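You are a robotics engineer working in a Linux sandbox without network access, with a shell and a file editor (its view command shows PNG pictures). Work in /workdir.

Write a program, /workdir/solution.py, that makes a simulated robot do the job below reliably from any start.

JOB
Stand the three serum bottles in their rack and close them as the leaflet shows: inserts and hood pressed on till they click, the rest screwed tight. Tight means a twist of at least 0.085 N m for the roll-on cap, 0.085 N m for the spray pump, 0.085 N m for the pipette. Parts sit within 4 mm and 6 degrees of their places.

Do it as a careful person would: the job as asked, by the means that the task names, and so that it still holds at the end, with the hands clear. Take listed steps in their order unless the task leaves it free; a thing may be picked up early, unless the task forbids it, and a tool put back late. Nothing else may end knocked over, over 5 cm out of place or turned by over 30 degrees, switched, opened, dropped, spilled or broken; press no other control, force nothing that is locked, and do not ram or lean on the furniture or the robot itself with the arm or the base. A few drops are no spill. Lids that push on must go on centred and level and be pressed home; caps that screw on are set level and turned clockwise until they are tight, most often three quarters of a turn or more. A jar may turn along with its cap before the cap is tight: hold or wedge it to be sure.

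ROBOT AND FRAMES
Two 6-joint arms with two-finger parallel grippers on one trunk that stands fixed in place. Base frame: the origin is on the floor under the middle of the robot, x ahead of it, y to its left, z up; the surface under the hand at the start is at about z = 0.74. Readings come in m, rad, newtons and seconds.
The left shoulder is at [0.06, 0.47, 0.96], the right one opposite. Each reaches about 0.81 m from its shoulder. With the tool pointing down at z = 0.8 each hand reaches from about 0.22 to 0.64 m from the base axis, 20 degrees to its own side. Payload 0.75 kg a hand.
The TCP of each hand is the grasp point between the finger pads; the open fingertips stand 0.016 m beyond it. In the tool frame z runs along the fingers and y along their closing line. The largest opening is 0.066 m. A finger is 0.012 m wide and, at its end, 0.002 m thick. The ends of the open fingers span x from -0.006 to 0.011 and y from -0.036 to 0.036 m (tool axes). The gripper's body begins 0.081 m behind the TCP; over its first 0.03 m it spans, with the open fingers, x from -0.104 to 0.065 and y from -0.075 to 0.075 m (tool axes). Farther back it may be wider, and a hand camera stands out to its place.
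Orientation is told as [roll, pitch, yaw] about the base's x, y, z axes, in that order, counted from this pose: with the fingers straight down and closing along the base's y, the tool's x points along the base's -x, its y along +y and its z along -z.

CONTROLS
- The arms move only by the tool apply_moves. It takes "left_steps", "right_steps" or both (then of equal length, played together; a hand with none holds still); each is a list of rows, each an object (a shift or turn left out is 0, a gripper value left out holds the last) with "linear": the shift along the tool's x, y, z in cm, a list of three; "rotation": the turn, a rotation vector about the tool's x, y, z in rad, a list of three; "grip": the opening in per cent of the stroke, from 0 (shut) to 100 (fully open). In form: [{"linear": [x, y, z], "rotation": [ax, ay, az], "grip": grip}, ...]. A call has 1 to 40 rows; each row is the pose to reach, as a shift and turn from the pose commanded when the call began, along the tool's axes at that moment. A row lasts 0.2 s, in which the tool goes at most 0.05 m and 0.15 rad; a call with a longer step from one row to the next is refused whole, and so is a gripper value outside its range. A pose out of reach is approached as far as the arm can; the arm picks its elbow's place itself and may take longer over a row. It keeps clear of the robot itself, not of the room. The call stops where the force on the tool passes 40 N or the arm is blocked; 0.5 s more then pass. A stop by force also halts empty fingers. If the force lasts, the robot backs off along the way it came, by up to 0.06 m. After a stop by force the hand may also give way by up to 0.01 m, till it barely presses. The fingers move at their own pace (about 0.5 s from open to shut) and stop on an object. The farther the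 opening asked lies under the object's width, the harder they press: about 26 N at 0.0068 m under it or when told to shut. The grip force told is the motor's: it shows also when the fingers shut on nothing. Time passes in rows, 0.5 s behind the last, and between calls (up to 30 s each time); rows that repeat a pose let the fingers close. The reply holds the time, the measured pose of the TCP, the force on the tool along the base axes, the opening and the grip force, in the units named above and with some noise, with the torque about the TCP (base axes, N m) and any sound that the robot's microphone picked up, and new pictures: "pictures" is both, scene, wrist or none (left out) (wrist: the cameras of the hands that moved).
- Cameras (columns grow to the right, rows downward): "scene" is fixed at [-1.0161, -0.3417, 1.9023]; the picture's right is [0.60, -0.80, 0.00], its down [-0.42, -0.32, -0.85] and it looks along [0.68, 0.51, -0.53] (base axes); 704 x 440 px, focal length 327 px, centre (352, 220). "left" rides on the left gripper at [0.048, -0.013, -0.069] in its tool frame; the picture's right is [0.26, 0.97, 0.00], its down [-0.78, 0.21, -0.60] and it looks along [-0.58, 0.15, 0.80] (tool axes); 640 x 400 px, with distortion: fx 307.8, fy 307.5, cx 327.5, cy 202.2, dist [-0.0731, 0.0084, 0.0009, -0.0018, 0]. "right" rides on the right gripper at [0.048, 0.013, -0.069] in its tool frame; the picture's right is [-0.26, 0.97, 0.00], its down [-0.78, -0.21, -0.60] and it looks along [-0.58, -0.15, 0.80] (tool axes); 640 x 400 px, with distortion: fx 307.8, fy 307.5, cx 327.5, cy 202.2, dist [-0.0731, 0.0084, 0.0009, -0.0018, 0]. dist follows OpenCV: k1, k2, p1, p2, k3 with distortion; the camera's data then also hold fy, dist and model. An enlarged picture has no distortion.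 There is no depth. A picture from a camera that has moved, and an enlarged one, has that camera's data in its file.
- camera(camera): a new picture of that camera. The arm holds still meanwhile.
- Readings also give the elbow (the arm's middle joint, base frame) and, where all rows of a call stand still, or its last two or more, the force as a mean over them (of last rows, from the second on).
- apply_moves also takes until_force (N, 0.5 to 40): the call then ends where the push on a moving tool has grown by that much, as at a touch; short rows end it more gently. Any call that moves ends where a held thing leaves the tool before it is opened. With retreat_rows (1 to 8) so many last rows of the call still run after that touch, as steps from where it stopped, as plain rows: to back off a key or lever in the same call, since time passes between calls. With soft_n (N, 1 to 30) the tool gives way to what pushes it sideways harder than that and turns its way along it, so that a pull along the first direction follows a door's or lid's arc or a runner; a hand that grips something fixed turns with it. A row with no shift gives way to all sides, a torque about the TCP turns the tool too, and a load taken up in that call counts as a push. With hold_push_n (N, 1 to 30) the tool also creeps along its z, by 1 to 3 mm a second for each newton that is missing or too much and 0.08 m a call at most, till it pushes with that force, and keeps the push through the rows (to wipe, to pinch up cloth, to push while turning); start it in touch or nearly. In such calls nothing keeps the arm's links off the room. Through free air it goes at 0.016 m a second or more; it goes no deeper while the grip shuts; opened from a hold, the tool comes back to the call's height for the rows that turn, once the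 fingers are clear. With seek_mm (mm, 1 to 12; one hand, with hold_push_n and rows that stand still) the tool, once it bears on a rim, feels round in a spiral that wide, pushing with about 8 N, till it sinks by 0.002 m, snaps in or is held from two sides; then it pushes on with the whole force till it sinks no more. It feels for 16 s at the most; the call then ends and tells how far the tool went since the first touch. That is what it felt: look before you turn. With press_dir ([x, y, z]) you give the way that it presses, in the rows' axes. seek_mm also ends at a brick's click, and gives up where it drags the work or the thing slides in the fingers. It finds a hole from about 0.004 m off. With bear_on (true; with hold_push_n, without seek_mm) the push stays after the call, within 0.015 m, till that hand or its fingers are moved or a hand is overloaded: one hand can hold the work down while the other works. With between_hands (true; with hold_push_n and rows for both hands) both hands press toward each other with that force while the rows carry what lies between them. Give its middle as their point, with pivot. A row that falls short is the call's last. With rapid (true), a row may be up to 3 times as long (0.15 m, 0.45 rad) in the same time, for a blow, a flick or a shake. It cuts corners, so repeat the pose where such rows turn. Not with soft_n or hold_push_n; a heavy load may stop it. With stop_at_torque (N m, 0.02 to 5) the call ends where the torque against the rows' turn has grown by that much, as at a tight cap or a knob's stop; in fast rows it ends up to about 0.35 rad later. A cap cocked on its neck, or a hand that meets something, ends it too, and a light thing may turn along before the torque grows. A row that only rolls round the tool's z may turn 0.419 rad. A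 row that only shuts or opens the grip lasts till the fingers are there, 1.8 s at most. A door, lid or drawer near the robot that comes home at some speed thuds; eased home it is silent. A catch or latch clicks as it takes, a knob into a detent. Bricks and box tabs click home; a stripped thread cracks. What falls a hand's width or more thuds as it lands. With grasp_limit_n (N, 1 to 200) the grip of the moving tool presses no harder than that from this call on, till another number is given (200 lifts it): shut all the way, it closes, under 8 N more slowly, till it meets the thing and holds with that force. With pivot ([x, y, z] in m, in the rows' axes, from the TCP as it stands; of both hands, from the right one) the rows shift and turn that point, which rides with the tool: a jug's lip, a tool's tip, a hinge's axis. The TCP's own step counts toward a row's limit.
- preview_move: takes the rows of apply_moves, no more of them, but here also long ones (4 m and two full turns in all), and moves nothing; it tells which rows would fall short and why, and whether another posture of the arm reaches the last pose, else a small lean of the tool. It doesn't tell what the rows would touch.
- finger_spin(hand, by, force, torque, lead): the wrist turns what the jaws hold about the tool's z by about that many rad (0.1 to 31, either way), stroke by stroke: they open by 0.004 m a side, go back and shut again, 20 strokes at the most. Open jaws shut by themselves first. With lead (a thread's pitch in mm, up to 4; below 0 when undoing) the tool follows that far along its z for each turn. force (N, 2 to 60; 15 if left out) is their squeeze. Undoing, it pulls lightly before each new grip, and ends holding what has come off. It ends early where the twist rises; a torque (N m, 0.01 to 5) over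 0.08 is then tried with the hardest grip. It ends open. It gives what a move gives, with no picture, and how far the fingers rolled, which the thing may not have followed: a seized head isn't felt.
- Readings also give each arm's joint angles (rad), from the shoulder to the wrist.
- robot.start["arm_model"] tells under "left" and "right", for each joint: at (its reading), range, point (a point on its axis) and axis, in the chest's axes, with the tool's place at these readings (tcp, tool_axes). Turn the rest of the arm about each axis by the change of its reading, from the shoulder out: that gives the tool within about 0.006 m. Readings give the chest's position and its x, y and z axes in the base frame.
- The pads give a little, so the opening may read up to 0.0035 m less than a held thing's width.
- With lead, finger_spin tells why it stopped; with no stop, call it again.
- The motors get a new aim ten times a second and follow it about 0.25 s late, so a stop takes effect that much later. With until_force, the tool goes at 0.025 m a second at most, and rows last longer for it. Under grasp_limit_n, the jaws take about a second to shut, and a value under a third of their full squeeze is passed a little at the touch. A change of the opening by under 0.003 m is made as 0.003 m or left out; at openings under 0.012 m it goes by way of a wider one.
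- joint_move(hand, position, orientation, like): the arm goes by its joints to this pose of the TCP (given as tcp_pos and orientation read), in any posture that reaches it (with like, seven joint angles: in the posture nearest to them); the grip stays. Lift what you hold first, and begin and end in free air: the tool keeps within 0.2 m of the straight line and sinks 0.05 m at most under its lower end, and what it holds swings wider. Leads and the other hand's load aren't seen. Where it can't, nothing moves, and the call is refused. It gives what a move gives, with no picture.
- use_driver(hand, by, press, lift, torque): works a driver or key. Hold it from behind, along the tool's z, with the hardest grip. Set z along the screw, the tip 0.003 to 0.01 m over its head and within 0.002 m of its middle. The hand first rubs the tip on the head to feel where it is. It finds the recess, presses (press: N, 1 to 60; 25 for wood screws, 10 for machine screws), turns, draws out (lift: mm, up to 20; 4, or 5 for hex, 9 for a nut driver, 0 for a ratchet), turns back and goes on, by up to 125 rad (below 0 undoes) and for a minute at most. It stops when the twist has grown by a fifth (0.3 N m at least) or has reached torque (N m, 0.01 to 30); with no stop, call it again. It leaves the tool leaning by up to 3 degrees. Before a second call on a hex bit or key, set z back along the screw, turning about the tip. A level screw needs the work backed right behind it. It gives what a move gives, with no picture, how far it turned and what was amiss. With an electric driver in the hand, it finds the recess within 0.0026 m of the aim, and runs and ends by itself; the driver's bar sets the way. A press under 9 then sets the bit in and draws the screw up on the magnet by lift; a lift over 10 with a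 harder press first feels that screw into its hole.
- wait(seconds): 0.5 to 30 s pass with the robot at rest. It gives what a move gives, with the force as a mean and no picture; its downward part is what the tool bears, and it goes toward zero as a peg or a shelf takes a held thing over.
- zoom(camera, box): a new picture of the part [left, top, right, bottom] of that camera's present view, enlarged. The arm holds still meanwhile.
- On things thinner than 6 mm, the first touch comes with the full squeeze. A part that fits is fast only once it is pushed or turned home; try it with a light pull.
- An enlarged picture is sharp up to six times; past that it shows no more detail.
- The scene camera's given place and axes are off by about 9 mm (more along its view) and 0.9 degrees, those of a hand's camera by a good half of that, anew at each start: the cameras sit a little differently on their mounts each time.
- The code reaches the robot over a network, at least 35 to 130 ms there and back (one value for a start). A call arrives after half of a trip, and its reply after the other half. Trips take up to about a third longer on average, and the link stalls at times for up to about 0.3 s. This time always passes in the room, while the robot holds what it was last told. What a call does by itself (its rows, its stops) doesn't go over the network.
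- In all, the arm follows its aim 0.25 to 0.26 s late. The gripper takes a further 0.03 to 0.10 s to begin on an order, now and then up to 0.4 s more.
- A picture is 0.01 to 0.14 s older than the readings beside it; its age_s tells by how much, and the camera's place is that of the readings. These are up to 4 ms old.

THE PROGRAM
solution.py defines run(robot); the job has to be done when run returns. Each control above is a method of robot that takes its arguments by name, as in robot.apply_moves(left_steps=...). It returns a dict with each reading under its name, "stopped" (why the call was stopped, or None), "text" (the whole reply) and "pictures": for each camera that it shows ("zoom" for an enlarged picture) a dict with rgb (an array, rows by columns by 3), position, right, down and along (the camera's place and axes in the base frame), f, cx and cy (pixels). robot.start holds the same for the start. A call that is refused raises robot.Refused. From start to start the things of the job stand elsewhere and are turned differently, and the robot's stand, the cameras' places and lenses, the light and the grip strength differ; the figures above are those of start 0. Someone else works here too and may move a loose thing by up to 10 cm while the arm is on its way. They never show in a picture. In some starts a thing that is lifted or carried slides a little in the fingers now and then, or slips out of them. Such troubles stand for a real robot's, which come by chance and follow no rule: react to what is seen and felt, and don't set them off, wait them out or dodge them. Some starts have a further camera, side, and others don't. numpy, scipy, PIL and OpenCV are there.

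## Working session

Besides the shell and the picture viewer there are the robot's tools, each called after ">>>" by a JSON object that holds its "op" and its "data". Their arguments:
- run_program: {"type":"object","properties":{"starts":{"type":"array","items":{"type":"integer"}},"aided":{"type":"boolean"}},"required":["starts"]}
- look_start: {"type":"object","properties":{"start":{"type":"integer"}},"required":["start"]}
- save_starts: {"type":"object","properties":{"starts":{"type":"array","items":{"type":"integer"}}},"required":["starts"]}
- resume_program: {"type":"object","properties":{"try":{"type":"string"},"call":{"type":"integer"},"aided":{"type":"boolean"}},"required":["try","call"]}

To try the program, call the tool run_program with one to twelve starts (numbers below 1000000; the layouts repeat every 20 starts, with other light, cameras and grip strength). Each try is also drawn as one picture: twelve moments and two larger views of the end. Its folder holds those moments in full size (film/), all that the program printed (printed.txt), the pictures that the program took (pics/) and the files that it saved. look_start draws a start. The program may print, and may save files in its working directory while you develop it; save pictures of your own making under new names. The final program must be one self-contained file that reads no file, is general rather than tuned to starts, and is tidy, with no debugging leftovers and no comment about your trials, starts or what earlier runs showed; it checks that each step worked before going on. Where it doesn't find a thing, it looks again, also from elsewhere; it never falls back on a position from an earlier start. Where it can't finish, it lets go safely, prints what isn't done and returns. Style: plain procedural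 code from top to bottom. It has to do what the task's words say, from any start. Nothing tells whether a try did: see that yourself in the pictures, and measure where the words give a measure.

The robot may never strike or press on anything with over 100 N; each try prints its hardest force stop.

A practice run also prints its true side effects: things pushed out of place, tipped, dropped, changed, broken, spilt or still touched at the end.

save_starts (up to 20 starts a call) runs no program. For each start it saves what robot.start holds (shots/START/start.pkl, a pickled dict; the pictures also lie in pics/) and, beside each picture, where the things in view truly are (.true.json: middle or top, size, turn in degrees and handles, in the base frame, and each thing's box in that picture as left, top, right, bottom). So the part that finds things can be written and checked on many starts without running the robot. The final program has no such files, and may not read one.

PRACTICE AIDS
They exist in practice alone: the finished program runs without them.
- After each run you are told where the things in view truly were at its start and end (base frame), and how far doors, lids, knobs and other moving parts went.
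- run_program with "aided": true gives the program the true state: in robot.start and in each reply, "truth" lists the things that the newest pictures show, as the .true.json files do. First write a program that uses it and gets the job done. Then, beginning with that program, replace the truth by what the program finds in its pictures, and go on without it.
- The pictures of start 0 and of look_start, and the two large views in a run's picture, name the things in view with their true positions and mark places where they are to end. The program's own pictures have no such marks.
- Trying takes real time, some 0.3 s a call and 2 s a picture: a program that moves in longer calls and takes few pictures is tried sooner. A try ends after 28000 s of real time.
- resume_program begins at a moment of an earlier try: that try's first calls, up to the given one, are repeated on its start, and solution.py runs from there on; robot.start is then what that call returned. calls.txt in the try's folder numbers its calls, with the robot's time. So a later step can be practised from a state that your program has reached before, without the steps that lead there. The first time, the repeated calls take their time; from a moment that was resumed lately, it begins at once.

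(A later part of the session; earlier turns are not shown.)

>>> {"op": "run_program", "data": {"starts": [143,144,145,146,147,148,149,150,151,154], "aided": true}}

```text
start 143: the program ran to its end; ended at 5434 s after 2350 calls; force stops 0; side effects: none; picture: runs/044_start143/film.png
truly, at the start (base frame, m): bottle rack middle [0.478, -0.208, 0.757], turned 93.0 degrees; lemon serum bottle middle [0.358, -0.113, 0.776], turned -57.0 degrees; rose serum bottle middle [0.343, -0.046, 0.776], turned 147.0 degrees; turmeric serum bottle middle [0.489, 0.075, 0.776], turned -34.0 degrees; roller ball middle [0.572, -0.126, 0.749], turned -150.0 degrees; roll-on cap middle [0.574, -0.216, 0.753], turned 67.0 degrees; spray pump middle [0.378, -0.24, 0.753], turned -82.0 degrees; pump hood middle [0.416, -0.043, 0.753], turned 93.0 degrees; neck wiper middle [0.398, 0.108, 0.746], turned 178.0 degrees; pipette middle [0.494, -0.012, 0.753], turned -115.0 degrees; honey pot middle [0.35, 0.165, 0.766], turned -90.0 degrees; pipette block middle [0.46, -0.34, 0.766], turned -90.0 degrees; flour pot middle [0.44, 0.165, 0.763], turned -90.0 degrees; juice beaker middle [0.35, 0.245, 0.765], turned -90.0 degrees; cork stopper middle [0.525, 0.165, 0.75], turned -90.0 degrees; strainer middle [0.45, 0.245, 0.75], turned -90.0 degrees
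truly, at the end (base frame, m): bottle rack middle [0.478, -0.208, 0.757], turned 93.0 degrees; lemon serum bottle middle [0.481, -0.268, 0.788], turned 1.0 degrees; rose serum bottle middle [0.477, -0.207, 0.788], turned -87.0 degrees; turmeric serum bottle middle [0.475, -0.148, 0.788], turned -90.0 degrees; roll-on cap middle [0.481, -0.268, 0.827], turned -26.0 degrees; spray pump middle [0.485, -0.298, 0.786], turned 86.0 degrees; pump hood middle [0.477, -0.208, 0.821], turned 177.0 degrees; pipette middle [0.475, -0.148, 0.811], turned 50.0 degrees; stirring spoon middle [0.331, 0.54, 0.761], turned -90.0 degrees; pipette block middle [0.46, -0.34, 0.766], turned -90.0 degrees; spoon rest middle [0.33, 0.545, 0.747], turned -90.0 degrees; mask board middle [0.475, 0.45, 0.76], turned -90.0 degrees; juice beaker middle [0.35, 0.245, 0.765], turned -90.0 degrees; strainer middle [0.45, 0.245, 0.75], turned -90.0 degrees; honey pot middle [0.35, 0.165, 0.766], turned -90.0 degrees; reamer cone middle [0.55, 0.245, 0.764], turned -90.0 degrees
The rose has slipped out of the fingers.
The roller has slipped (test).
The wiper has slipped (test).
The cap is no longer where it was.
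The cap has slipped (test).
The cap is tight, at about 0.30 N m.
The pump has slipped (test).
The pump was not found.
The pump was not found.
The pump was not found.
FAILED pump
The hood has slipped (test).
The hood does not sit in its place.
The hood was not found.
The hood does not sit in its place.
FAILED hood
The pipette has slipped (test).
The pipette is tight, at about 0.33 N m.

start 144: the program ran to its end; ended at 6099 s after 2318 calls; force stops 0; side effects: none; picture: runs/044_start144/film.png
truly, at the start (base frame, m): bottle rack middle [0.438, -0.201, 0.757], turned 103.0 degrees; lemon serum bottle middle [0.401, 0.107, 0.776], turned -173.0 degrees; rose serum bottle middle [0.582, -0.175, 0.776], turned -65.0 degrees; turmeric serum bottle middle [0.321, -0.072, 0.776], turned -49.0 degrees; roller ball middle [0.276, -0.02, 0.749], turned 99.0 degrees; roll-on cap middle [0.487, -0.062, 0.753], turned 114.0 degrees; spray pump middle [0.571, -0.268, 0.753], turned -55.0 degrees; pump hood middle [0.577, 0.002, 0.753], turned -47.0 degrees; neck wiper middle [0.312, -0.182, 0.746], turned 7.0 degrees; pipette middle [0.522, -0.445, 0.753], turned 87.0 degrees; pipette block middle [0.46, -0.34, 0.766], turned -90.0 degrees; honey pot middle [0.35, 0.165, 0.766], turned -90.0 degrees; flour pot middle [0.44, 0.165, 0.763], turned -90.0 degrees; juice beaker middle [0.35, 0.245, 0.765], turned -90.0 degrees; cork stopper middle [0.525, 0.165, 0.75], turned -90.0 degrees; strainer middle [0.45, 0.245, 0.75], turned -90.0 degrees
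truly, at the end (base frame, m): bottle rack middle [0.438, -0.201, 0.757], turned 103.0 degrees; lemon serum bottle middle [0.451, -0.259, 0.788], turned -77.0 degrees; rose serum bottle middle [0.438, -0.201, 0.788], turned -80.0 degrees; turmeric serum bottle middle [0.424, -0.143, 0.788], turned 11.0 degrees; roller ball middle [0.413, -0.228, 0.783], turned -174.0 degrees; roll-on cap middle [0.404, -0.181, 0.786], turned -131.0 degrees; spray pump middle [0.438, -0.201, 0.807], turned -103.0 degrees; pump hood middle [0.449, -0.229, 0.812], turned -3.0 degrees; pipette middle [0.424, -0.143, 0.811], turned -137.0 degrees; stirring spoon middle [0.331, 0.54, 0.761], turned -90.0 degrees; cut lemon middle [0.325, 0.35, 0.757], turned -90.0 degrees; pipette block middle [0.46, -0.34, 0.766], turned -90.0 degrees; spoon rest middle [0.33, 0.545, 0.747], turned -90.0 degrees; mask board middle [0.475, 0.45, 0.76], turned -90.0 degrees; juice beaker middle [0.35, 0.245, 0.765], turned -90.0 degrees; strainer middle [0.45, 0.245, 0.75], turned -90.0 degrees
The roller has slipped (test).
The roller was not found.
The roller can neither be taken nor pushed clear.
The roller was not found.
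FAILED roller
The wiper has slipped (test).
The cap has slipped (test).
The cap can neither be taken nor pushed clear.
The cap was not found.
The cap can neither be taken nor pushed clear.
FAILED cap
The pump has slipped (test).
The pump is tight, at about 0.34 N m.
The hood has slipped (test).
The hood was not found.
The hood was not found.
The hood was not found.
FAILED hood
The pipette has slipped (test).
The pipette is tight, at about 0.33 N m.

start 145: the program ran to its end; ended at 3870 s after 1969 calls; force stops 0; side effects: none; picture: runs/044_start145/film.png
truly, at the start (base frame, m): bottle rack middle [0.483, -0.101, 0.757], turned -104.0 degrees; lemon serum bottle middle [0.308, -0.215, 0.776], turned -90.0 degrees; rose serum bottle middle [0.583, 0.021, 0.776], turned -120.0 degrees; turmeric serum bottle middle [0.473, -0.263, 0.776], turned 2.0 degrees; roller ball middle [0.368, -0.004, 0.749], turned 139.0 degrees; roll-on cap middle [0.394, -0.422, 0.753], turned 158.0 degrees; spray pump middle [0.341, -0.118, 0.753], turned -133.0 degrees; pump hood middle [0.327, 0.059, 0.753], turned -77.0 degrees; neck wiper middle [0.383, -0.211, 0.746], turned -8.0 degrees; pipette middle [0.37, -0.273, 0.753], turned -13.0 degrees; honey pot middle [0.35, 0.165, 0.766], turned -90.0 degrees; flour pot middle [0.44, 0.165, 0.763], turned -90.0 degrees; juice beaker middle [0.35, 0.245, 0.765], turned -90.0 degrees; cork stopper middle [0.525, 0.165, 0.75], turned -90.0 degrees; strainer middle [0.45, 0.245, 0.75], turned -90.0 degrees; pipette block middle [0.46, -0.34, 0.766], turned -90.0 degrees
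truly, at the end (base frame, m): 
The roller has slipped (test).
The wiper has slipped (test).
The cap is no longer where it was.
The cap has slipped (test).
The cap does not go into its place.
The cap does not go into its place.
FAILED cap
The pump has slipped (test).
The pump is tight, at about 0.35 N m.
The hood has slipped (test).
The pipette has slipped (test).
The pipette is tight, at about 0.34 N m.

start 146: the program ran to its end; ended at 3240 s after 1691 calls; force stops 0; side effects: none; picture: runs/044_start146/film.png
truly, at the start (base frame, m): bottle rack middle [0.467, -0.068, 0.757], turned 93.0 degrees; lemon serum bottle middle [0.555, 0.049, 0.776], turned -28.0 degrees; rose serum bottle middle [0.335, -0.076, 0.776], turned -62.0 degrees; turmeric serum bottle middle [0.385, 0.072, 0.776], turned 176.0 degrees; roller ball middle [0.391, -0.104, 0.749], turned 109.0 degrees; roll-on cap middle [0.463, -0.238, 0.753], turned -102.0 degrees; spray pump middle [0.326, -0.197, 0.753], turned -19.0 degrees; pump hood middle [0.345, -0.298, 0.753], turned -67.0 degrees; neck wiper middle [0.413, -0.231, 0.746], turned -72.0 degrees; pipette middle [0.434, -0.474, 0.753], turned -74.0 degrees; honey pot middle [0.35, 0.165, 0.766], turned -90.0 degrees; pipette block middle [0.46, -0.34, 0.766], turned -90.0 degrees; flour pot middle [0.44, 0.165, 0.763], turned -90.0 degrees; juice beaker middle [0.35, 0.245, 0.765], turned -90.0 degrees; cork stopper middle [0.525, 0.165, 0.75], turned -90.0 degrees; strainer middle [0.45, 0.245, 0.75], turned -90.0 degrees
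truly, at the end (base frame, m): bottle rack middle [0.466, -0.068, 0.757], turned 93.0 degrees; lemon serum bottle middle [0.469, -0.128, 0.788], turned 1.0 degrees; rose serum bottle middle [0.466, -0.068, 0.788], turned 1.0 degrees; turmeric serum bottle middle [0.462, -0.008, 0.788], turned -180.0 degrees; roller ball middle [0.469, -0.128, 0.828], turned 160.0 degrees; roll-on cap middle [0.469, -0.128, 0.827], turned -83.0 degrees; pump hood middle [0.466, -0.068, 0.841], turned -139.0 degrees; neck wiper middle [0.462, -0.008, 0.822], turned 176.0 degrees; pipette middle [0.462, -0.008, 0.811], turned -24.0 degrees; cut lemon middle [0.325, 0.35, 0.757], turned -90.0 degrees; pipette block middle [0.46, -0.34, 0.766], turned -90.0 degrees; spoon rest middle [0.33, 0.545, 0.747], turned -90.0 degrees; mask board middle [0.475, 0.45, 0.76], turned -90.0 degrees; juice beaker middle [0.35, 0.245, 0.765], turned -90.0 degrees; strainer middle [0.45, 0.245, 0.75], turned -90.0 degrees; flour pot middle [0.44, 0.165, 0.763], turned -90.0 degrees
The roller has slipped (test).
The wiper has slipped (test).
The cap has slipped (test).
The cap is tight, at about 0.34 N m.
The pump has slipped (test).
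The pump is tight, at about 0.33 N m.
The hood has slipped (test).
The pipette has slipped (test).
The pipette is tight, at about 0.35 N m.

start 147: the program ran to its end; ended at 4231 s after 1833 calls; force stops 0; side effects: none; picture: runs/044_start147/film.png
truly, at the start (base frame, m): bottle rack middle [0.57, -0.235, 0.757], turned -87.0 degrees; lemon serum bottle middle [0.44, -0.201, 0.776], turned -62.0 degrees; rose serum bottle middle [0.531, 0.057, 0.776], turned 154.0 degrees; turmeric serum bottle middle [0.592, -0.005, 0.776], turned -41.0 degrees; roller ball middle [0.496, -0.264, 0.749], turned 144.0 degrees; roll-on cap middle [0.417, -0.456, 0.753], turned 102.0 degrees; spray pump middle [0.428, -0.103, 0.753], turned -65.0 degrees; pump hood middle [0.671, -0.23, 0.753], turned 151.0 degrees; neck wiper middle [0.501, -0.136, 0.746], turned 101.0 degrees; pipette middle [0.675, -0.305, 0.753], turned 28.0 degrees; honey pot middle [0.45, 0.115, 0.766], turned -90.0 degrees; juice beaker middle [0.45, 0.195, 0.765], turned -90.0 degrees; flour pot middle [0.54, 0.115, 0.763], turned -90.0 degrees; strainer middle [0.55, 0.195, 0.75], turned -90.0 degrees; pipette block middle [0.56, -0.39, 0.766], turned -90.0 degrees; cut lemon middle [0.425, 0.301, 0.757], turned -90.0 degrees
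truly, at the end (base frame, m): bottle rack middle [0.569, -0.235, 0.757], turned -88.0 degrees; lemon serum bottle middle [0.567, -0.175, 0.788], turned 3.0 degrees; rose serum bottle middle [0.569, -0.235, 0.788], turned -88.0 degrees; turmeric serum bottle middle [0.572, -0.295, 0.788], turned 180.0 degrees; roller ball middle [0.567, -0.175, 0.828], turned 172.0 degrees; roll-on cap middle [0.558, -0.124, 0.757], turned 103.0 degrees; spray pump middle [0.569, -0.235, 0.807], turned 132.0 degrees; pump hood middle [0.569, -0.235, 0.841], turned 174.0 degrees; pipette middle [0.572, -0.295, 0.811], turned -62.0 degrees; stirring spoon middle [0.43, 0.49, 0.761], turned -90.0 degrees; spoon rest middle [0.43, 0.495, 0.747], turned -90.0 degrees; cut lemon middle [0.425, 0.301, 0.757], turned -90.0 degrees; pipette block middle [0.56, -0.39, 0.766], turned -90.0 degrees; mask board middle [0.575, 0.4, 0.76], turned -90.0 degrees; juice beaker middle [0.45, 0.195, 0.765], turned -90.0 degrees; paste bowl middle [0.545, 0.64, 0.764], turned -90.0 degrees
The roller has slipped (test).
The wiper has slipped (test).
The wiper can neither be taken nor pushed clear.
The wiper can neither be taken nor pushed clear.
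The wiper can neither be taken nor pushed clear.
FAILED wiper
The cap has slipped (test).
The cap can neither be taken nor pushed clear.
The cap can neither be taken nor pushed clear.
The cap can neither be taken nor pushed clear.
FAILED cap
The pump has slipped (test).
The pump is tight, at about 0.34 N m.
The hood has slipped (test).
The pipette has slipped (test).
The pipette is tight, at about 0.33 N m.

start 148: the program ran to its end; ended at 4505 s after 1931 calls; force stops 0; side effects: none; picture: runs/044_start148/film.png
truly, at the start (base frame, m): bottle rack middle [0.479, -0.215, 0.757], turned 39.0 degrees; lemon serum bottle middle [0.324, -0.143, 0.776], turned 97.0 degrees; rose serum bottle middle [0.524, 0.051, 0.776], turned 164.0 degrees; turmeric serum bottle middle [0.555, -0.067, 0.776], turned 2.0 degrees; roller ball middle [0.348, -0.354, 0.749], turned 16.0 degrees; spray pump middle [0.296, -0.228, 0.753], turned 61.0 degrees; neck wiper middle [0.302, -0.37, 0.746], turned -48.0 degrees; pipette middle [0.424, -0.062, 0.753], turned -141.0 degrees; spoon rest middle [0.33, 0.545, 0.747], turned -90.0 degrees; paste bowl middle [0.445, 0.69, 0.764], turned -90.0 degrees; mask board middle [0.475, 0.45, 0.76], turned -90.0 degrees; round brush middle [0.575, 0.663, 0.81], turned -90.0 degrees; tool block middle [0.575, 0.695, 0.76], turned -90.0 degrees; pipette block middle [0.46, -0.34, 0.766], turned -90.0 degrees; juice beaker middle [0.35, 0.245, 0.765], turned -90.0 degrees; strainer middle [0.45, 0.245, 0.75], turned -90.0 degrees
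truly, at the end (base frame, m): bottle rack middle [0.479, -0.215, 0.757], turned 39.0 degrees; lemon serum bottle middle [0.432, -0.252, 0.788], turned 36.0 degrees; rose serum bottle middle [0.479, -0.214, 0.788], turned 129.0 degrees; turmeric serum bottle middle [0.526, -0.178, 0.788], turned 36.0 degrees; roll-on cap middle [0.432, -0.252, 0.827], turned -178.0 degrees; spray pump middle [0.462, -0.167, 0.791], turned 31.0 degrees; pump hood middle [0.479, -0.214, 0.821], turned -180.0 degrees; pipette middle [0.526, -0.178, 0.811], turned -128.0 degrees; pipette block middle [0.46, -0.34, 0.766], turned -90.0 degrees; mask board middle [0.475, 0.45, 0.76], turned -90.0 degrees; juice beaker middle [0.35, 0.245, 0.765], turned -90.0 degrees; strainer middle [0.45, 0.245, 0.75], turned -90.0 degrees; honey pot middle [0.35, 0.165, 0.766], turned -90.0 degrees; reamer cone middle [0.55, 0.245, 0.764], turned -90.0 degrees; flour pot middle [0.44, 0.165, 0.763], turned -90.0 degrees
The roller has slipped (test).
The wiper has slipped (test).
The cap has slipped (test).
The cap is tight, at about 0.26 N m.
The pump has slipped (test).
The pump was not found.
The pump was not found.
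The pump was not found.
FAILED pump
The hood has slipped (test).
The hood does not sit in its place.
The hood does not sit in its place.
The hood was not found.
FAILED hood
The pipette has slipped (test).
The pipette is tight, at about 0.33 N m.

start 149: the program ran to its end; ended at 3384 s after 1555 calls; force stops 0; side effects: none; picture: runs/044_start149/film.png
truly, at the start (base frame, m): bottle rack middle [0.494, -0.145, 0.757], turned 75.0 degrees; lemon serum bottle middle [0.372, -0.001, 0.776], turned -40.0 degrees; rose serum bottle middle [0.321, 0.101, 0.776], turned -102.0 degrees; turmeric serum bottle middle [0.329, -0.079, 0.776], turned 9.0 degrees; roll-on cap middle [0.599, -0.011, 0.753], turned -50.0 degrees; spray pump middle [0.61, -0.331, 0.753], turned 88.0 degrees; pump hood middle [0.307, -0.194, 0.753], turned -120.0 degrees; neck wiper middle [0.309, 0.02, 0.746], turned -2.0 degrees; pipette middle [0.38, -0.165, 0.753], turned -101.0 degrees; pipette block middle [0.46, -0.34, 0.766], turned -90.0 degrees; honey pot middle [0.35, 0.165, 0.766], turned -90.0 degrees; flour pot middle [0.44, 0.165, 0.763], turned -90.0 degrees; juice beaker middle [0.35, 0.245, 0.765], turned -90.0 degrees; cork stopper middle [0.525, 0.165, 0.75], turned -90.0 degrees; strainer middle [0.45, 0.245, 0.75], turned -90.0 degrees; serum leaflet middle [0.759, -0.227, 0.873], turned -85.0 degrees
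truly, at the end (base frame, m): bottle rack middle [0.494, -0.145, 0.757], turned 75.0 degrees; lemon serum bottle middle [0.478, -0.202, 0.788], turned -18.0 degrees; rose serum bottle middle [0.494, -0.145, 0.788], turned -108.0 degrees; turmeric serum bottle middle [0.509, -0.087, 0.788], turned -15.0 degrees; roll-on cap middle [0.478, -0.202, 0.827], turned -82.0 degrees; spray pump middle [0.494, -0.145, 0.807], turned 4.0 degrees; pump hood middle [0.494, -0.145, 0.841], turned -93.0 degrees; neck wiper middle [0.509, -0.087, 0.822], turned 29.0 degrees; pipette middle [0.423, -0.294, 0.753], turned 65.0 degrees; stirring spoon middle [0.331, 0.54, 0.761], turned -90.0 degrees; pipette block middle [0.46, -0.34, 0.766], turned -90.0 degrees; spoon rest middle [0.33, 0.545, 0.747], turned -90.0 degrees; mask board middle [0.475, 0.45, 0.76], turned -90.0 degrees; juice beaker middle [0.35, 0.245, 0.765], turned -90.0 degrees; strainer middle [0.45, 0.245, 0.75], turned -90.0 degrees; honey pot middle [0.35, 0.165, 0.766], turned -90.0 degrees
The roller has slipped (test).
The wiper has slipped (test).
The cap has slipped (test).
The cap is tight, at about 0.33 N m.
The pump has slipped (test).
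The pump is tight, at about 0.37 N m.
The hood has slipped (test).
The pipette has slipped (test).
The pipette can neither be taken nor pushed clear.
The pipette was not found.
The pipette was not found.
FAILED pipette

start 150: the program ran to its end; ended at 6261 s after 2383 calls; force stops 0; side effects: none; picture: runs/044_start150/film.png
truly, at the start (base frame, m): bottle rack middle [0.46, -0.244, 0.757], turned -106.0 degrees; lemon serum bottle middle [0.479, -0.077, 0.776], turned -152.0 degrees; rose serum bottle middle [0.447, -0.014, 0.776], turned 94.0 degrees; turmeric serum bottle middle [0.578, -0.121, 0.776], turned 16.0 degrees; roller ball middle [0.455, 0.042, 0.749], turned -1.0 degrees; roll-on cap middle [0.593, -0.186, 0.753], turned 122.0 degrees; spray pump middle [0.325, -0.293, 0.753], turned 133.0 degrees; pump hood middle [0.289, -0.177, 0.753], turned -58.0 degrees; neck wiper middle [0.385, -0.096, 0.746], turned 149.0 degrees; pipette middle [0.315, -0.393, 0.753], turned 13.0 degrees; honey pot middle [0.35, 0.115, 0.766], turned -90.0 degrees; flour pot middle [0.44, 0.115, 0.763], turned -90.0 degrees; juice beaker middle [0.35, 0.195, 0.765], turned -90.0 degrees; cork stopper middle [0.525, 0.115, 0.75], turned -90.0 degrees; strainer middle [0.45, 0.195, 0.75], turned -90.0 degrees; pipette block middle [0.46, -0.39, 0.766], turned -90.0 degrees
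truly, at the end (base frame, m): bottle rack middle [0.46, -0.244, 0.757], turned -106.0 degrees; lemon serum bottle middle [0.476, -0.187, 0.788], turned -106.0 degrees; rose serum bottle middle [0.46, -0.245, 0.788], turned 74.0 degrees; turmeric serum bottle middle [0.444, -0.302, 0.788], turned 71.0 degrees; roll-on cap middle [0.476, -0.187, 0.827], turned -95.0 degrees; spray pump middle [0.42, -0.363, 0.804], turned 31.0 degrees; pump hood middle [0.46, -0.245, 0.821], turned -46.0 degrees; neck wiper middle [0.459, -0.273, 0.78], turned -178.0 degrees; pipette middle [0.444, -0.302, 0.811], turned -14.0 degrees; stirring spoon middle [0.331, 0.49, 0.761], turned -90.0 degrees; pipette block middle [0.46, -0.39, 0.766], turned -90.0 degrees; spoon rest middle [0.33, 0.495, 0.747], turned -90.0 degrees; cut lemon middle [0.325, 0.3, 0.757], turned -90.0 degrees; mask board middle [0.475, 0.4, 0.76], turned -90.0 degrees; paste bowl middle [0.445, 0.64, 0.764], turned -90.0 degrees; juice beaker middle [0.35, 0.195, 0.765], turned -90.0 degrees
The cap is no longer where it was.
The roller has slipped (test).
The roller can neither be taken nor pushed clear.
The roller was not found.
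The wiper has slipped (test).
The wiper was not found.
The wiper can neither be taken nor pushed clear.
The wiper can neither be taken nor pushed clear.
FAILED wiper
The cap has slipped (test).
The cap is tight, at about 0.34 N m.
The pump has slipped (test).
The pump was not found.
The pump was not found.
The pump was not found.
FAILED pump
The hood has slipped (test).
The hood does not sit in its place.
The hood does not sit in its place.
The hood was not found.
FAILED hood
The pipette has slipped (test).
The pipette is tight, at about 0.36 N m.

start 151: the program ran to its end; ended at 3028 s after 1656 calls; force stops 0; side effects: none; picture: runs/044_start151/film.png
truly, at the start (base frame, m): bottle rack middle [0.487, -0.223, 0.757], turned -90.0 degrees; lemon serum bottle middle [0.311, -0.248, 0.776], turned -148.0 degrees; rose serum bottle middle [0.466, -0.03, 0.776], turned 88.0 degrees; turmeric serum bottle middle [0.322, -0.124, 0.776], turned 174.0 degrees; roller ball middle [0.399, -0.026, 0.749], turned -15.0 degrees; roll-on cap middle [0.574, -0.383, 0.753], turned -55.0 degrees; spray pump middle [0.584, -0.139, 0.753], turned 53.0 degrees; pump hood middle [0.352, -0.372, 0.753], turned -31.0 degrees; neck wiper middle [0.37, -0.243, 0.746], turned -146.0 degrees; pipette middle [0.591, -0.275, 0.753], turned -94.0 degrees; honey pot middle [0.35, 0.065, 0.766], turned -90.0 degrees; flour pot middle [0.44, 0.065, 0.763], turned -90.0 degrees; juice beaker middle [0.35, 0.145, 0.765], turned -90.0 degrees; strainer middle [0.45, 0.145, 0.75], turned -90.0 degrees; cork stopper middle [0.525, 0.065, 0.75], turned -90.0 degrees; reamer cone middle [0.55, 0.145, 0.764], turned -90.0 degrees
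truly, at the end (base frame, m): bottle rack middle [0.486, -0.223, 0.757], turned -90.0 degrees; lemon serum bottle middle [0.486, -0.163, 0.788], turned -92.0 degrees; rose serum bottle middle [0.486, -0.223, 0.788], turned -2.0 degrees; turmeric serum bottle middle [0.487, -0.283, 0.788], turned 178.0 degrees; roller ball middle [0.486, -0.163, 0.828], turned -90.0 degrees; roll-on cap middle [0.486, -0.163, 0.827], turned 106.0 degrees; spray pump middle [0.486, -0.223, 0.807], turned 36.0 degrees; pump hood middle [0.486, -0.223, 0.841], turned -140.0 degrees; neck wiper middle [0.487, -0.283, 0.822], turned -108.0 degrees; pipette middle [0.487, -0.283, 0.811], turned 166.0 degrees; pipette block middle [0.46, -0.44, 0.766], turned -90.0 degrees; mask board middle [0.475, 0.35, 0.76], turned -90.0 degrees; paste bowl middle [0.445, 0.59, 0.764], turned -90.0 degrees; round brush middle [0.575, 0.563, 0.81], turned -90.0 degrees; juice beaker middle [0.35, 0.145, 0.765], turned -90.0 degrees; tool block middle [0.575, 0.595, 0.76], turned -90.0 degrees
The roller has slipped (test).
The wiper has slipped (test).
The wiper does not sit in its place.
The cap has slipped (test).
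The cap is tight, at about 0.31 N m.
The pump has slipped (test).
The pump is tight, at about 0.35 N m.
The hood has slipped (test).
The pipette has slipped (test).
The pipette is tight, at about 0.34 N m.

start 154: the program ran to its end; ended at 6218 s after 2362 calls; force stops 0; side effects: none; picture: runs/044_start154/film.png
truly, at the start (base frame, m): bottle rack middle [0.623, -0.153, 0.757], turned 116.0 degrees; lemon serum bottle middle [0.647, -0.017, 0.776], turned -96.0 degrees; rose serum bottle middle [0.46, 0.086, 0.776], turned -35.0 degrees; turmeric serum bottle middle [0.616, 0.082, 0.776], turned -51.0 degrees; roller ball middle [0.415, 0.029, 0.749], turned -115.0 degrees; roll-on cap middle [0.486, 0.029, 0.753], turned 163.0 degrees; spray pump middle [0.461, -0.252, 0.753], turned 153.0 degrees; pump hood middle [0.647, -0.392, 0.753], turned 20.0 degrees; neck wiper middle [0.474, -0.106, 0.746], turned 4.0 degrees; pipette middle [0.405, -0.035, 0.753], turned 2.0 degrees; pipette block middle [0.56, -0.34, 0.766], turned -90.0 degrees; honey pot middle [0.45, 0.165, 0.766], turned -90.0 degrees; juice beaker middle [0.45, 0.245, 0.765], turned -90.0 degrees; flour pot middle [0.54, 0.165, 0.763], turned -90.0 degrees
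truly, at the end (base frame, m): bottle rack middle [0.621, -0.154, 0.757], turned 115.0 degrees; lemon serum bottle middle [0.647, -0.209, 0.788], turned -64.0 degrees; rose serum bottle middle [0.622, -0.154, 0.788], turned -66.0 degrees; turmeric serum bottle middle [0.596, -0.099, 0.788], turned 25.0 degrees; roller ball middle [0.73, -0.369, 0.75], turned -48.0 degrees; roll-on cap middle [0.611, -0.303, 0.753], turned 80.0 degrees; pump hood middle [0.622, -0.154, 0.841], turned 104.0 degrees; pipette middle [0.705, -0.636, 0.751], turned 93.0 degrees; stirring spoon middle [0.431, 0.54, 0.761], turned -90.0 degrees; cut lemon middle [0.425, 0.35, 0.757], turned -90.0 degrees; spoon rest middle [0.43, 0.545, 0.747], turned -90.0 degrees; juice beaker middle [0.45, 0.245, 0.765], turned -90.0 degrees; pipette block middle [0.56, -0.34, 0.766], turned -90.0 degrees; mask board middle [0.575, 0.45, 0.76], turned -90.0 degrees; honey pot middle [0.45, 0.165, 0.766], turned -90.0 degrees
The roller has slipped (test).
The roller was not found.
The roller can neither be taken nor pushed clear.
The roller was not found.
FAILED roller
The wiper has slipped (test).
The wiper can neither be taken nor pushed clear.
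The wiper can neither be taken nor pushed clear.
The wiper can neither be taken nor pushed clear.
FAILED wiper
The cap has slipped (test).
The cap can neither be taken nor pushed clear.
The cap was not found.
The cap can neither be taken nor pushed clear.
FAILED cap
The pump has slipped (test).
The pump is tight, at about 0.30 N m.
The hood has slipped (test).
The pipette has slipped (test).
The pipette can neither be taken nor pushed clear.
The pipette was not found.
The pipette can neither be taken nor pushed clear.
FAILED pipette
```

```bash
cd /workdir; for s in 143 144 145 147 148 149 150 154; do echo == $s; grep -E "^#[0-9]+ (DROPPED|TROUBLE|find|inspect|shove|relay)" runs/044_start$s/notes.txt | python3 -c "
import sys,re
L=[l.strip() for l in sys.stdin]
fail=set(re.findall(r'FAILED (\w+)',open('runs/044_start$s/printed.txt').read()))
if 'pump' in fail: fail.discard('hood')
on=None;n=0
for l in L:
    w=l.split()
    if w[1]=='DROPPED': on=w[2] if w[2] in fail else None;n=0
    if on and on in l and n<9 and 'test' not in l: print('  ',l[:130]); n+=1
"; done
```

```text
== 143
   #1419 DROPPED pump pum@[485,-298,786] y86 t90
   #1435 find pump 1 0.70 [516.3,-137.9,751.9] pum@[485,-298,786] y86 t90
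   #1470 find pump 1 0 None pum@[485,-298,786] y86 t90
   #1470 find pump 2 0 None pum@[485,-298,786] y86 t90
   #1526 find pump 1 0 None pum@[485,-298,786] y86 t90
   #1526 find pump 2 0 None pum@[485,-298,786] y86 t90
   #1526 TROUBLE the pump was not found
   #1542 find pump 1 0 None pum@[485,-298,786] y86 t90
   #1581 find pump 1 0 None pum@[485,-298,786] y86 t90
== 144
   #388 DROPPED roller rol@[413,-228,783] y-174 t90
   #409 find roller 1 0 None rol@[413,-228,783] y-174 t90
   #433 find roller 1 0.75 [373.4,195.8,746.6] rol@[413,-228,783] y-174 t90
   #444 inspect roller 0.34 0.27 [359.2,190.8,758.7]
   #444 find roller 2 1.11 [666.9,327.6,770.6] rol@[413,-228,783] y-174 t90
   #453 inspect roller 0.27 0.24 [667.7,329.2,769.2]
   #518 find roller 1 0 None
   #518 find roller 2 0 None
   #518 TROUBLE the roller was not found
   #982 DROPPED cap cap@[404,-182,786] y-129 t90
   #999 find cap 1 0 None cap@[404,-182,786] y-129 t90
   #1021 find cap 1 0.90 [563.5,297.8,753.7] cap@[404,-182,786] y-129 t90
   #1032 inspect cap 0.24 0.49 [547.0,244.0,751.8]
   #1032 find cap 2 1.21 [410.3,-193.2,785.6] cap@[404,-182,786] y-129 t90
   #1042 inspect cap 1.00 0.95 [410.6,-193.6,786.5]
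   #1042 relay cap inf None None
   #1042 TROUBLE the cap can neither be taken nor pushed clear
   #1144 find cap 1 0 None cap@[404,-182,786] y-129 t90
   #1667 DROPPED hood hoo@[448,-229,812] y-4 t53
   #1698 find hood 1 0 None hoo@[448,-229,812] y-4 t53
   #1727 find hood 1 0 None hoo@[448,-229,812] y-4 t53
   #1727 find hood 2 0.89 [675.3,-307.5,773.3] hoo@[448,-229,812] y-4 t53
   #1736 inspect hood 0.42 1.00 [675.0,-306.6,773.2]
   #1786 find hood 1 0 None
   #1786 find hood 2 0.87 [675.4,-303.9,773.6]
   #1797 inspect hood 0.49 1.00 [677.0,-301.5,773.4]
   #1797 TROUBLE the hood was not found
== 145
   #731 DROPPED cap cap@[522,-258,757] y-51 t180
   #754 find cap 1 1.17 [521.7,-252.3,739.8] cap@[522,-258,757] y-51 t180
   #764 inspect cap 1.00 1.00 [521.7,-252.4,740.6]
   #933 TROUBLE the cap does not go into its place
   #955 inspect cap 1.00 0.93 [677.8,-429.3,741.2]
   #1118 TROUBLE the cap does not go into its place
== 147
   #614 DROPPED wiper wip@[733,-186,746] y63 t180
   #636 find wiper 1 0.94 [727.1,-182.8,748.3] wip@[733,-186,746] y63 t180
   #645 inspect wiper 0.65 1.00 [742.1,-177.3,750.7]
   #645 relay wiper inf None None
   #645 TROUBLE the wiper can neither be taken nor pushed clear
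   #746 find wiper 1 0.97 [734.5,-171.4,746.3] wip@[733,-186,746] y63 t180
   #757 inspect wiper 0.64 1.00 [735.8,-188.8,748.6]
   #757 relay wiper inf None None
   #757 TROUBLE the wiper can neither be taken nor pushed clear
   #896 DROPPED cap cap@[558,-124,757] y103 t180
   #923 find cap 1 1.00 [561.6,-118.6,742.9] cap@[558,-124,757] y103 t180
   #932 inspect cap 0.98 0.97 [561.1,-117.9,743.9]
   #932 relay cap inf None None
   #932 TROUBLE the cap can neither be taken nor pushed clear
   #1038 find cap 1 1.04 [561.1,-118.4,743.2] cap@[558,-124,757] y103 t180
   #1048 inspect cap 0.97 0.99 [561.4,-118.4,744.0]
   #1048 relay cap inf None None
   #1048 TROUBLE the cap can neither be taken nor pushed clear
== 148
   #985 DROPPED pump pum@[462,-167,791] y31 t105
   #1008 find pump 1 0 None pum@[462,-167,791] y31 t105
   #1036 find pump 1 0 None pum@[462,-167,791] y31 t105
   #1036 find pump 2 0 None pum@[462,-167,791] y31 t105
   #1095 find pump 1 0 None pum@[462,-167,791] y31 t105
   #1095 find pump 2 0 None pum@[462,-167,791] y31 t105
   #1095 TROUBLE the pump was not found
   #1117 find pump 1 0 None pum@[462,-167,791] y31 t105
   #1143 find pump 1 0 None pum@[462,-167,791] y31 t105
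== 149
   #1315 DROPPED pipette pip@[423,-294,753] y65 t90
   #1336 find pipette 1 1.01 [383.0,-272.1,751.0] pip@[423,-294,753] y65 t90
   #1346 inspect pipette 0.72 0.90 [382.6,-272.1,751.6]
   #1346 relay pipette inf None None
   #1346 TROUBLE the pipette can neither be taken nor pushed clear
   #1447 find pipette 1 0 None pip@[423,-294,753] y65 t90
   #1447 find pipette 2 0 None pip@[423,-294,753] y65 t90
   #1447 TROUBLE the pipette was not found
   #1549 find pipette 1 0 None pip@[423,-294,753] y65 t90
== 150
   #786 DROPPED wiper wip@[459,-273,780] y-178 t0
   #816 find wiper 1 0 None wip@[459,-273,780] y-178 t0
   #841 find wiper 1 0 None wip@[459,-273,780] y-178 t0
   #841 find wiper 2 0.81 [457.0,-264.7,787.9] wip@[459,-273,780] y-178 t0
   #850 inspect wiper 0.49 1.00 [456.3,-266.3,787.5]
   #915 find wiper 1 0 None
   #915 find wiper 2 0.81 [458.1,-268.4,784.7]
   #926 inspect wiper 0.44 0.85 [460.0,-270.8,787.5]
   #926 TROUBLE the wiper was not found
   #1435 DROPPED pump pum@[420,-363,804] y31 t90
   #1460 find pump 1 0 None pum@[420,-363,804] y31 t90
   #1494 find pump 1 0 None pum@[420,-363,804] y31 t90
   #1494 find pump 2 0.95 [382.4,341.5,777.1] pum@[420,-363,804] y31 t90
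   #1506 inspect pump 0.09 0.03 [385.7,368.3,754.1]
   #1563 find pump 1 0 None pum@[420,-363,804] y31 t90
   #1563 find pump 2 0 None pum@[420,-363,804] y31 t90
   #1563 TROUBLE the pump was not found
   #1588 find pump 1 0 None pum@[420,-363,804] y31 t90
== 154
   #471 DROPPED roller rol@[580,-401,733] y-31 t179
   #493 find roller 1 0.68 [466.9,207.8,749.0] rol@[604,-395,733] y-32 t179
   #522 find roller 1 0 None rol@[642,-385,733] y-33 t179
   #522 find roller 2 1.13 [459.2,327.4,791.9] rol@[642,-385,733] y-33 t179
   #533 inspect roller 0.70 0 [446.3,348.7,746.1]
   #594 find roller 1 0 None
   #594 find roller 2 0 None
   #594 TROUBLE the roller was not found
   #616 find roller 1 0 None rol@[730,-369,750] y-48 t129
   #799 DROPPED wiper wip@[523,137,747] y-68 t70
   #821 find wiper 1 1.05 [524.5,135.1,745.4] wip@[523,137,747] y-68 t70
   #833 inspect wiper 0.62 1.00 [524.2,134.3,746.5]
   #833 relay wiper inf None None
   #833 TROUBLE the wiper can neither be taken nor pushed clear
   #937 find wiper 1 1.05 [524.5,135.1,746.1] wip@[523,137,747] y-68 t70
   #948 inspect wiper 0.72 1.00 [524.3,134.2,746.0]
   #948 relay wiper inf None None
   #948 TROUBLE the wiper can neither be taken nor pushed clear
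   #1125 DROPPED cap cap@[611,-303,753] y80 t90
   #1153 find cap 1 1.02 [634.4,-308.6,751.8] cap@[611,-303,753] y80 t90
   #1163 inspect cap 0.73 1.00 [634.1,-307.6,753.7]
   #1163 relay cap inf None None
   #1163 TROUBLE the cap can neither be taken nor pushed clear
   #1264 find cap 1 0 None cap@[611,-303,753] y80 t90
   #1264 find cap 2 0 None cap@[611,-303,753] y80 t90
   #1264 TROUBLE the cap was not found
   #1364 find cap 1 0.86 [601.8,-302.6,752.0] cap@[611,-303,753] y80 t90
   #2095 DROPPED pipette pip@[705,-636,751] y93 t93
   #2127 find pipette 1 1.07 [756.6,-636.4,753.0] pip@[705,-636,751] y93 t93
   #2137 inspect pipette 0.93 1.00 [756.2,-635.3,755.0]
   #2137 relay pipette inf None None
   #2137 TROUBLE the pipette can neither be taken nor pushed clear
   #2239 find pipette 1 0 None pip@[705,-636,751] y93 t93
   #2239 find pipette 2 0 None pip@[705,-636,751] y93 t93
   #2239 TROUBLE the pipette was not found
   #2344 find pipette 1 0.75 [751.4,-619.5,763.0] pip@[705,-636,751] y93 t93
```

```bash
cd /workdir; for f in runs/0{33,34,35,36,37,38,39,41,42,44}_start*/notes.txt; do grep -n "slipped out" $f | head -3 | while read l; do n=${l%%:*}; echo "${f:5:13} $(sed -n "$((n-1))p" $f | cut -c1-50) || $(sed -n "${n}p" $f | cut -c1-40) || $(tail -n +$((n+1)) $f | grep -m1 -E ' (find|seat) ' | cut -c1-90)"; done; done; ls -d runs/0{33,34,35,36,37,38,39,41,42,44}_start* | wc -l; grep -n "^SHAPES\|^def lofted\|^def shape_edges" src/b_vision.py
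```

```text
033_start57/n #216 held lemon 31.1 0.97 [-0.4,-0.2,0.7,-1.4] || #217 TROUBLE the lemon has slipped out o || 
033_start58/n #161 held rose 31.0 0.89 [-1.0,0.0,-0.7,-8.1] || #162 TROUBLE the rose has slipped out of || 
033_start73/n #200 approach lemon 0.80 [340.4,-408.3,741.0] || #206 TROUBLE the lemon has slipped out o || #272 seat lemon 0.99 0.98 [-0.9,-1.3,1.2] 0.22 lem@[470,-110,788] y-91 t0
033_start73/n #340 held roller 15.9 0.99 [0.2,0.1,-0.9,-7.6] || #341 TROUBLE the roller has slipped out  || #400 seat roller 0.93 1.00 [-1.1,-0.2,3.2] 1.94 rol@[470,-110,829] y-130 t0
034_start57/n #353 held turmeric 31.3 0.93 [-0.2,0.1,-0.1,-4.0] || #354 TROUBLE the turmeric has slipped ou || 
035_start79/n #155 held rose 31.2 0.93 [0.1,-0.0,-0.5,-14.3] || #156 TROUBLE the rose has slipped out of || #360 seat rose 1.00 1.00 [-0.5,-0.0,0.2] 0.82 ros@[470,-220,788] y180 t0
035_start79/n #236 held rose 31.2 0.91 [0.3,0.1,-0.8,-20.7] || #237 TROUBLE the rose has slipped out of || #360 seat rose 1.00 1.00 [-0.5,-0.0,0.2] 0.82 ros@[470,-220,788] y180 t0
035_start87/n #373 held turmeric 31.1 0.98 [0.1,-0.1,0.5,13.0] || #374 TROUBLE the turmeric has slipped ou || 
036_start57/n #292 held turmeric 31.3 0.92 [0.3,0.1,-0.2,-10.2] || #293 TROUBLE the turmeric has slipped ou || #394 seat turmeric 0.97 0.85 [-0.1,1.1,1.9] 1.25 tur@[439,-195,788] y0 t0
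036_start81/n #220 held lemon 31.3 0.79 [-1.1,-0.9,0.6,6.7] || #221 TROUBLE the lemon has slipped out o || #226 seat lemon 0.25 0 [-0.5,1.3,12.5] 3.2 lem@[592,-142,756] y118 t90
037_start84/n #244 held lemon 31.1 0.91 [-0.6,-0.4,0.7,-10.4] || #245 TROUBLE the lemon has slipped out o || #355 seat lemon 0.98 0.99 [0.7,-0.2,0.2] 1.12 lem@[452,-260,788] y-76 t0
037_start84/n #379 held turmeric 31.1 0.80 [0.0,-0.4,0.0,-4.2] || #380 TROUBLE the turmeric has slipped ou || #589 seat turmeric 0.95 0.90 [0.4,0.3,1.0] 0.77 tur@[425,-142,788] y13 t0
037_start84/n #447 held turmeric 31.5 0.74 [-1.4,-0.9,0.9,-28.3] || #448 TROUBLE the turmeric has slipped ou || #589 seat turmeric 0.95 0.90 [0.4,0.3,1.0] 0.77 tur@[425,-142,788] y13 t0
037_start97/n #261 held turmeric 31.1 0.86 [0.1,-0.1,0.3,-1.5] || #262 TROUBLE the turmeric has slipped ou || 
038_start101/ #387 held lemon 31.4 0.92 [-0.4,0.1,-0.1,-15.9] || #388 TROUBLE the lemon has slipped out o || #409 find lemon 1 1.13 [492.7,-466.0,760.6] lem@[531,-452,761] y-70 t91
038_start101/ #588 held turmeric 31.4 0.86 [0.6,0.0,-1.6,-17.6] || #589 TROUBLE the turmeric has slipped ou || #607 find turmeric 1 0.92 [261.7,-89.9,754.6] tur@[279,-79,756] y124 t90
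038_start103/ #275 approach rose 0.95 [484.5,-174.8,790.4] || #279 TROUBLE the rose has slipped out of || #297 find rose 1 0 None ros@[538,-155,771] y100 t135
038_start103/ #412 held rose 31.1 0.95 [-0.3,0.2,-0.1,-15.9] || #413 TROUBLE the rose has slipped out of || #458 find lemon 1 0 None lem@[510,-288,810] y-78 t0
039_start118/ #583 held cap 23.8 0.99 [0.2,-0.0,-1.2,2.9] || #585 TROUBLE the cap has slipped out of  || #604 find cap 1 1.32 [447.0,-477.8,750.7] 
041_start112/ #306 held turmeric 31.2 0.88 [0.4,-0.1,-1.3,-6.1] || #307 TROUBLE the turmeric has slipped ou || #329 find turmeric 1 1.00 [267.1,78.2,756.6] tur@[280,67,756] y55 t90
041_start114/ #273 held lemon 31.3 0.83 [0.2,-0.4,0.1,0.4] || #274 TROUBLE the lemon has slipped out o || #299 find lemon 1 0.86 [391.4,-452.5,756.2] lem@[386,-416,756] y1 t90
044_start143/ #159 held rose 31.2 0.92 [0.6,-0.0,-0.4,-10.4] || #160 TROUBLE the rose has slipped out of || #181 find rose 1 0 None ros@[270,8,756] y-118 t90
98
40:def shape_edges(shape, eye):
86:SHAPES = {
```

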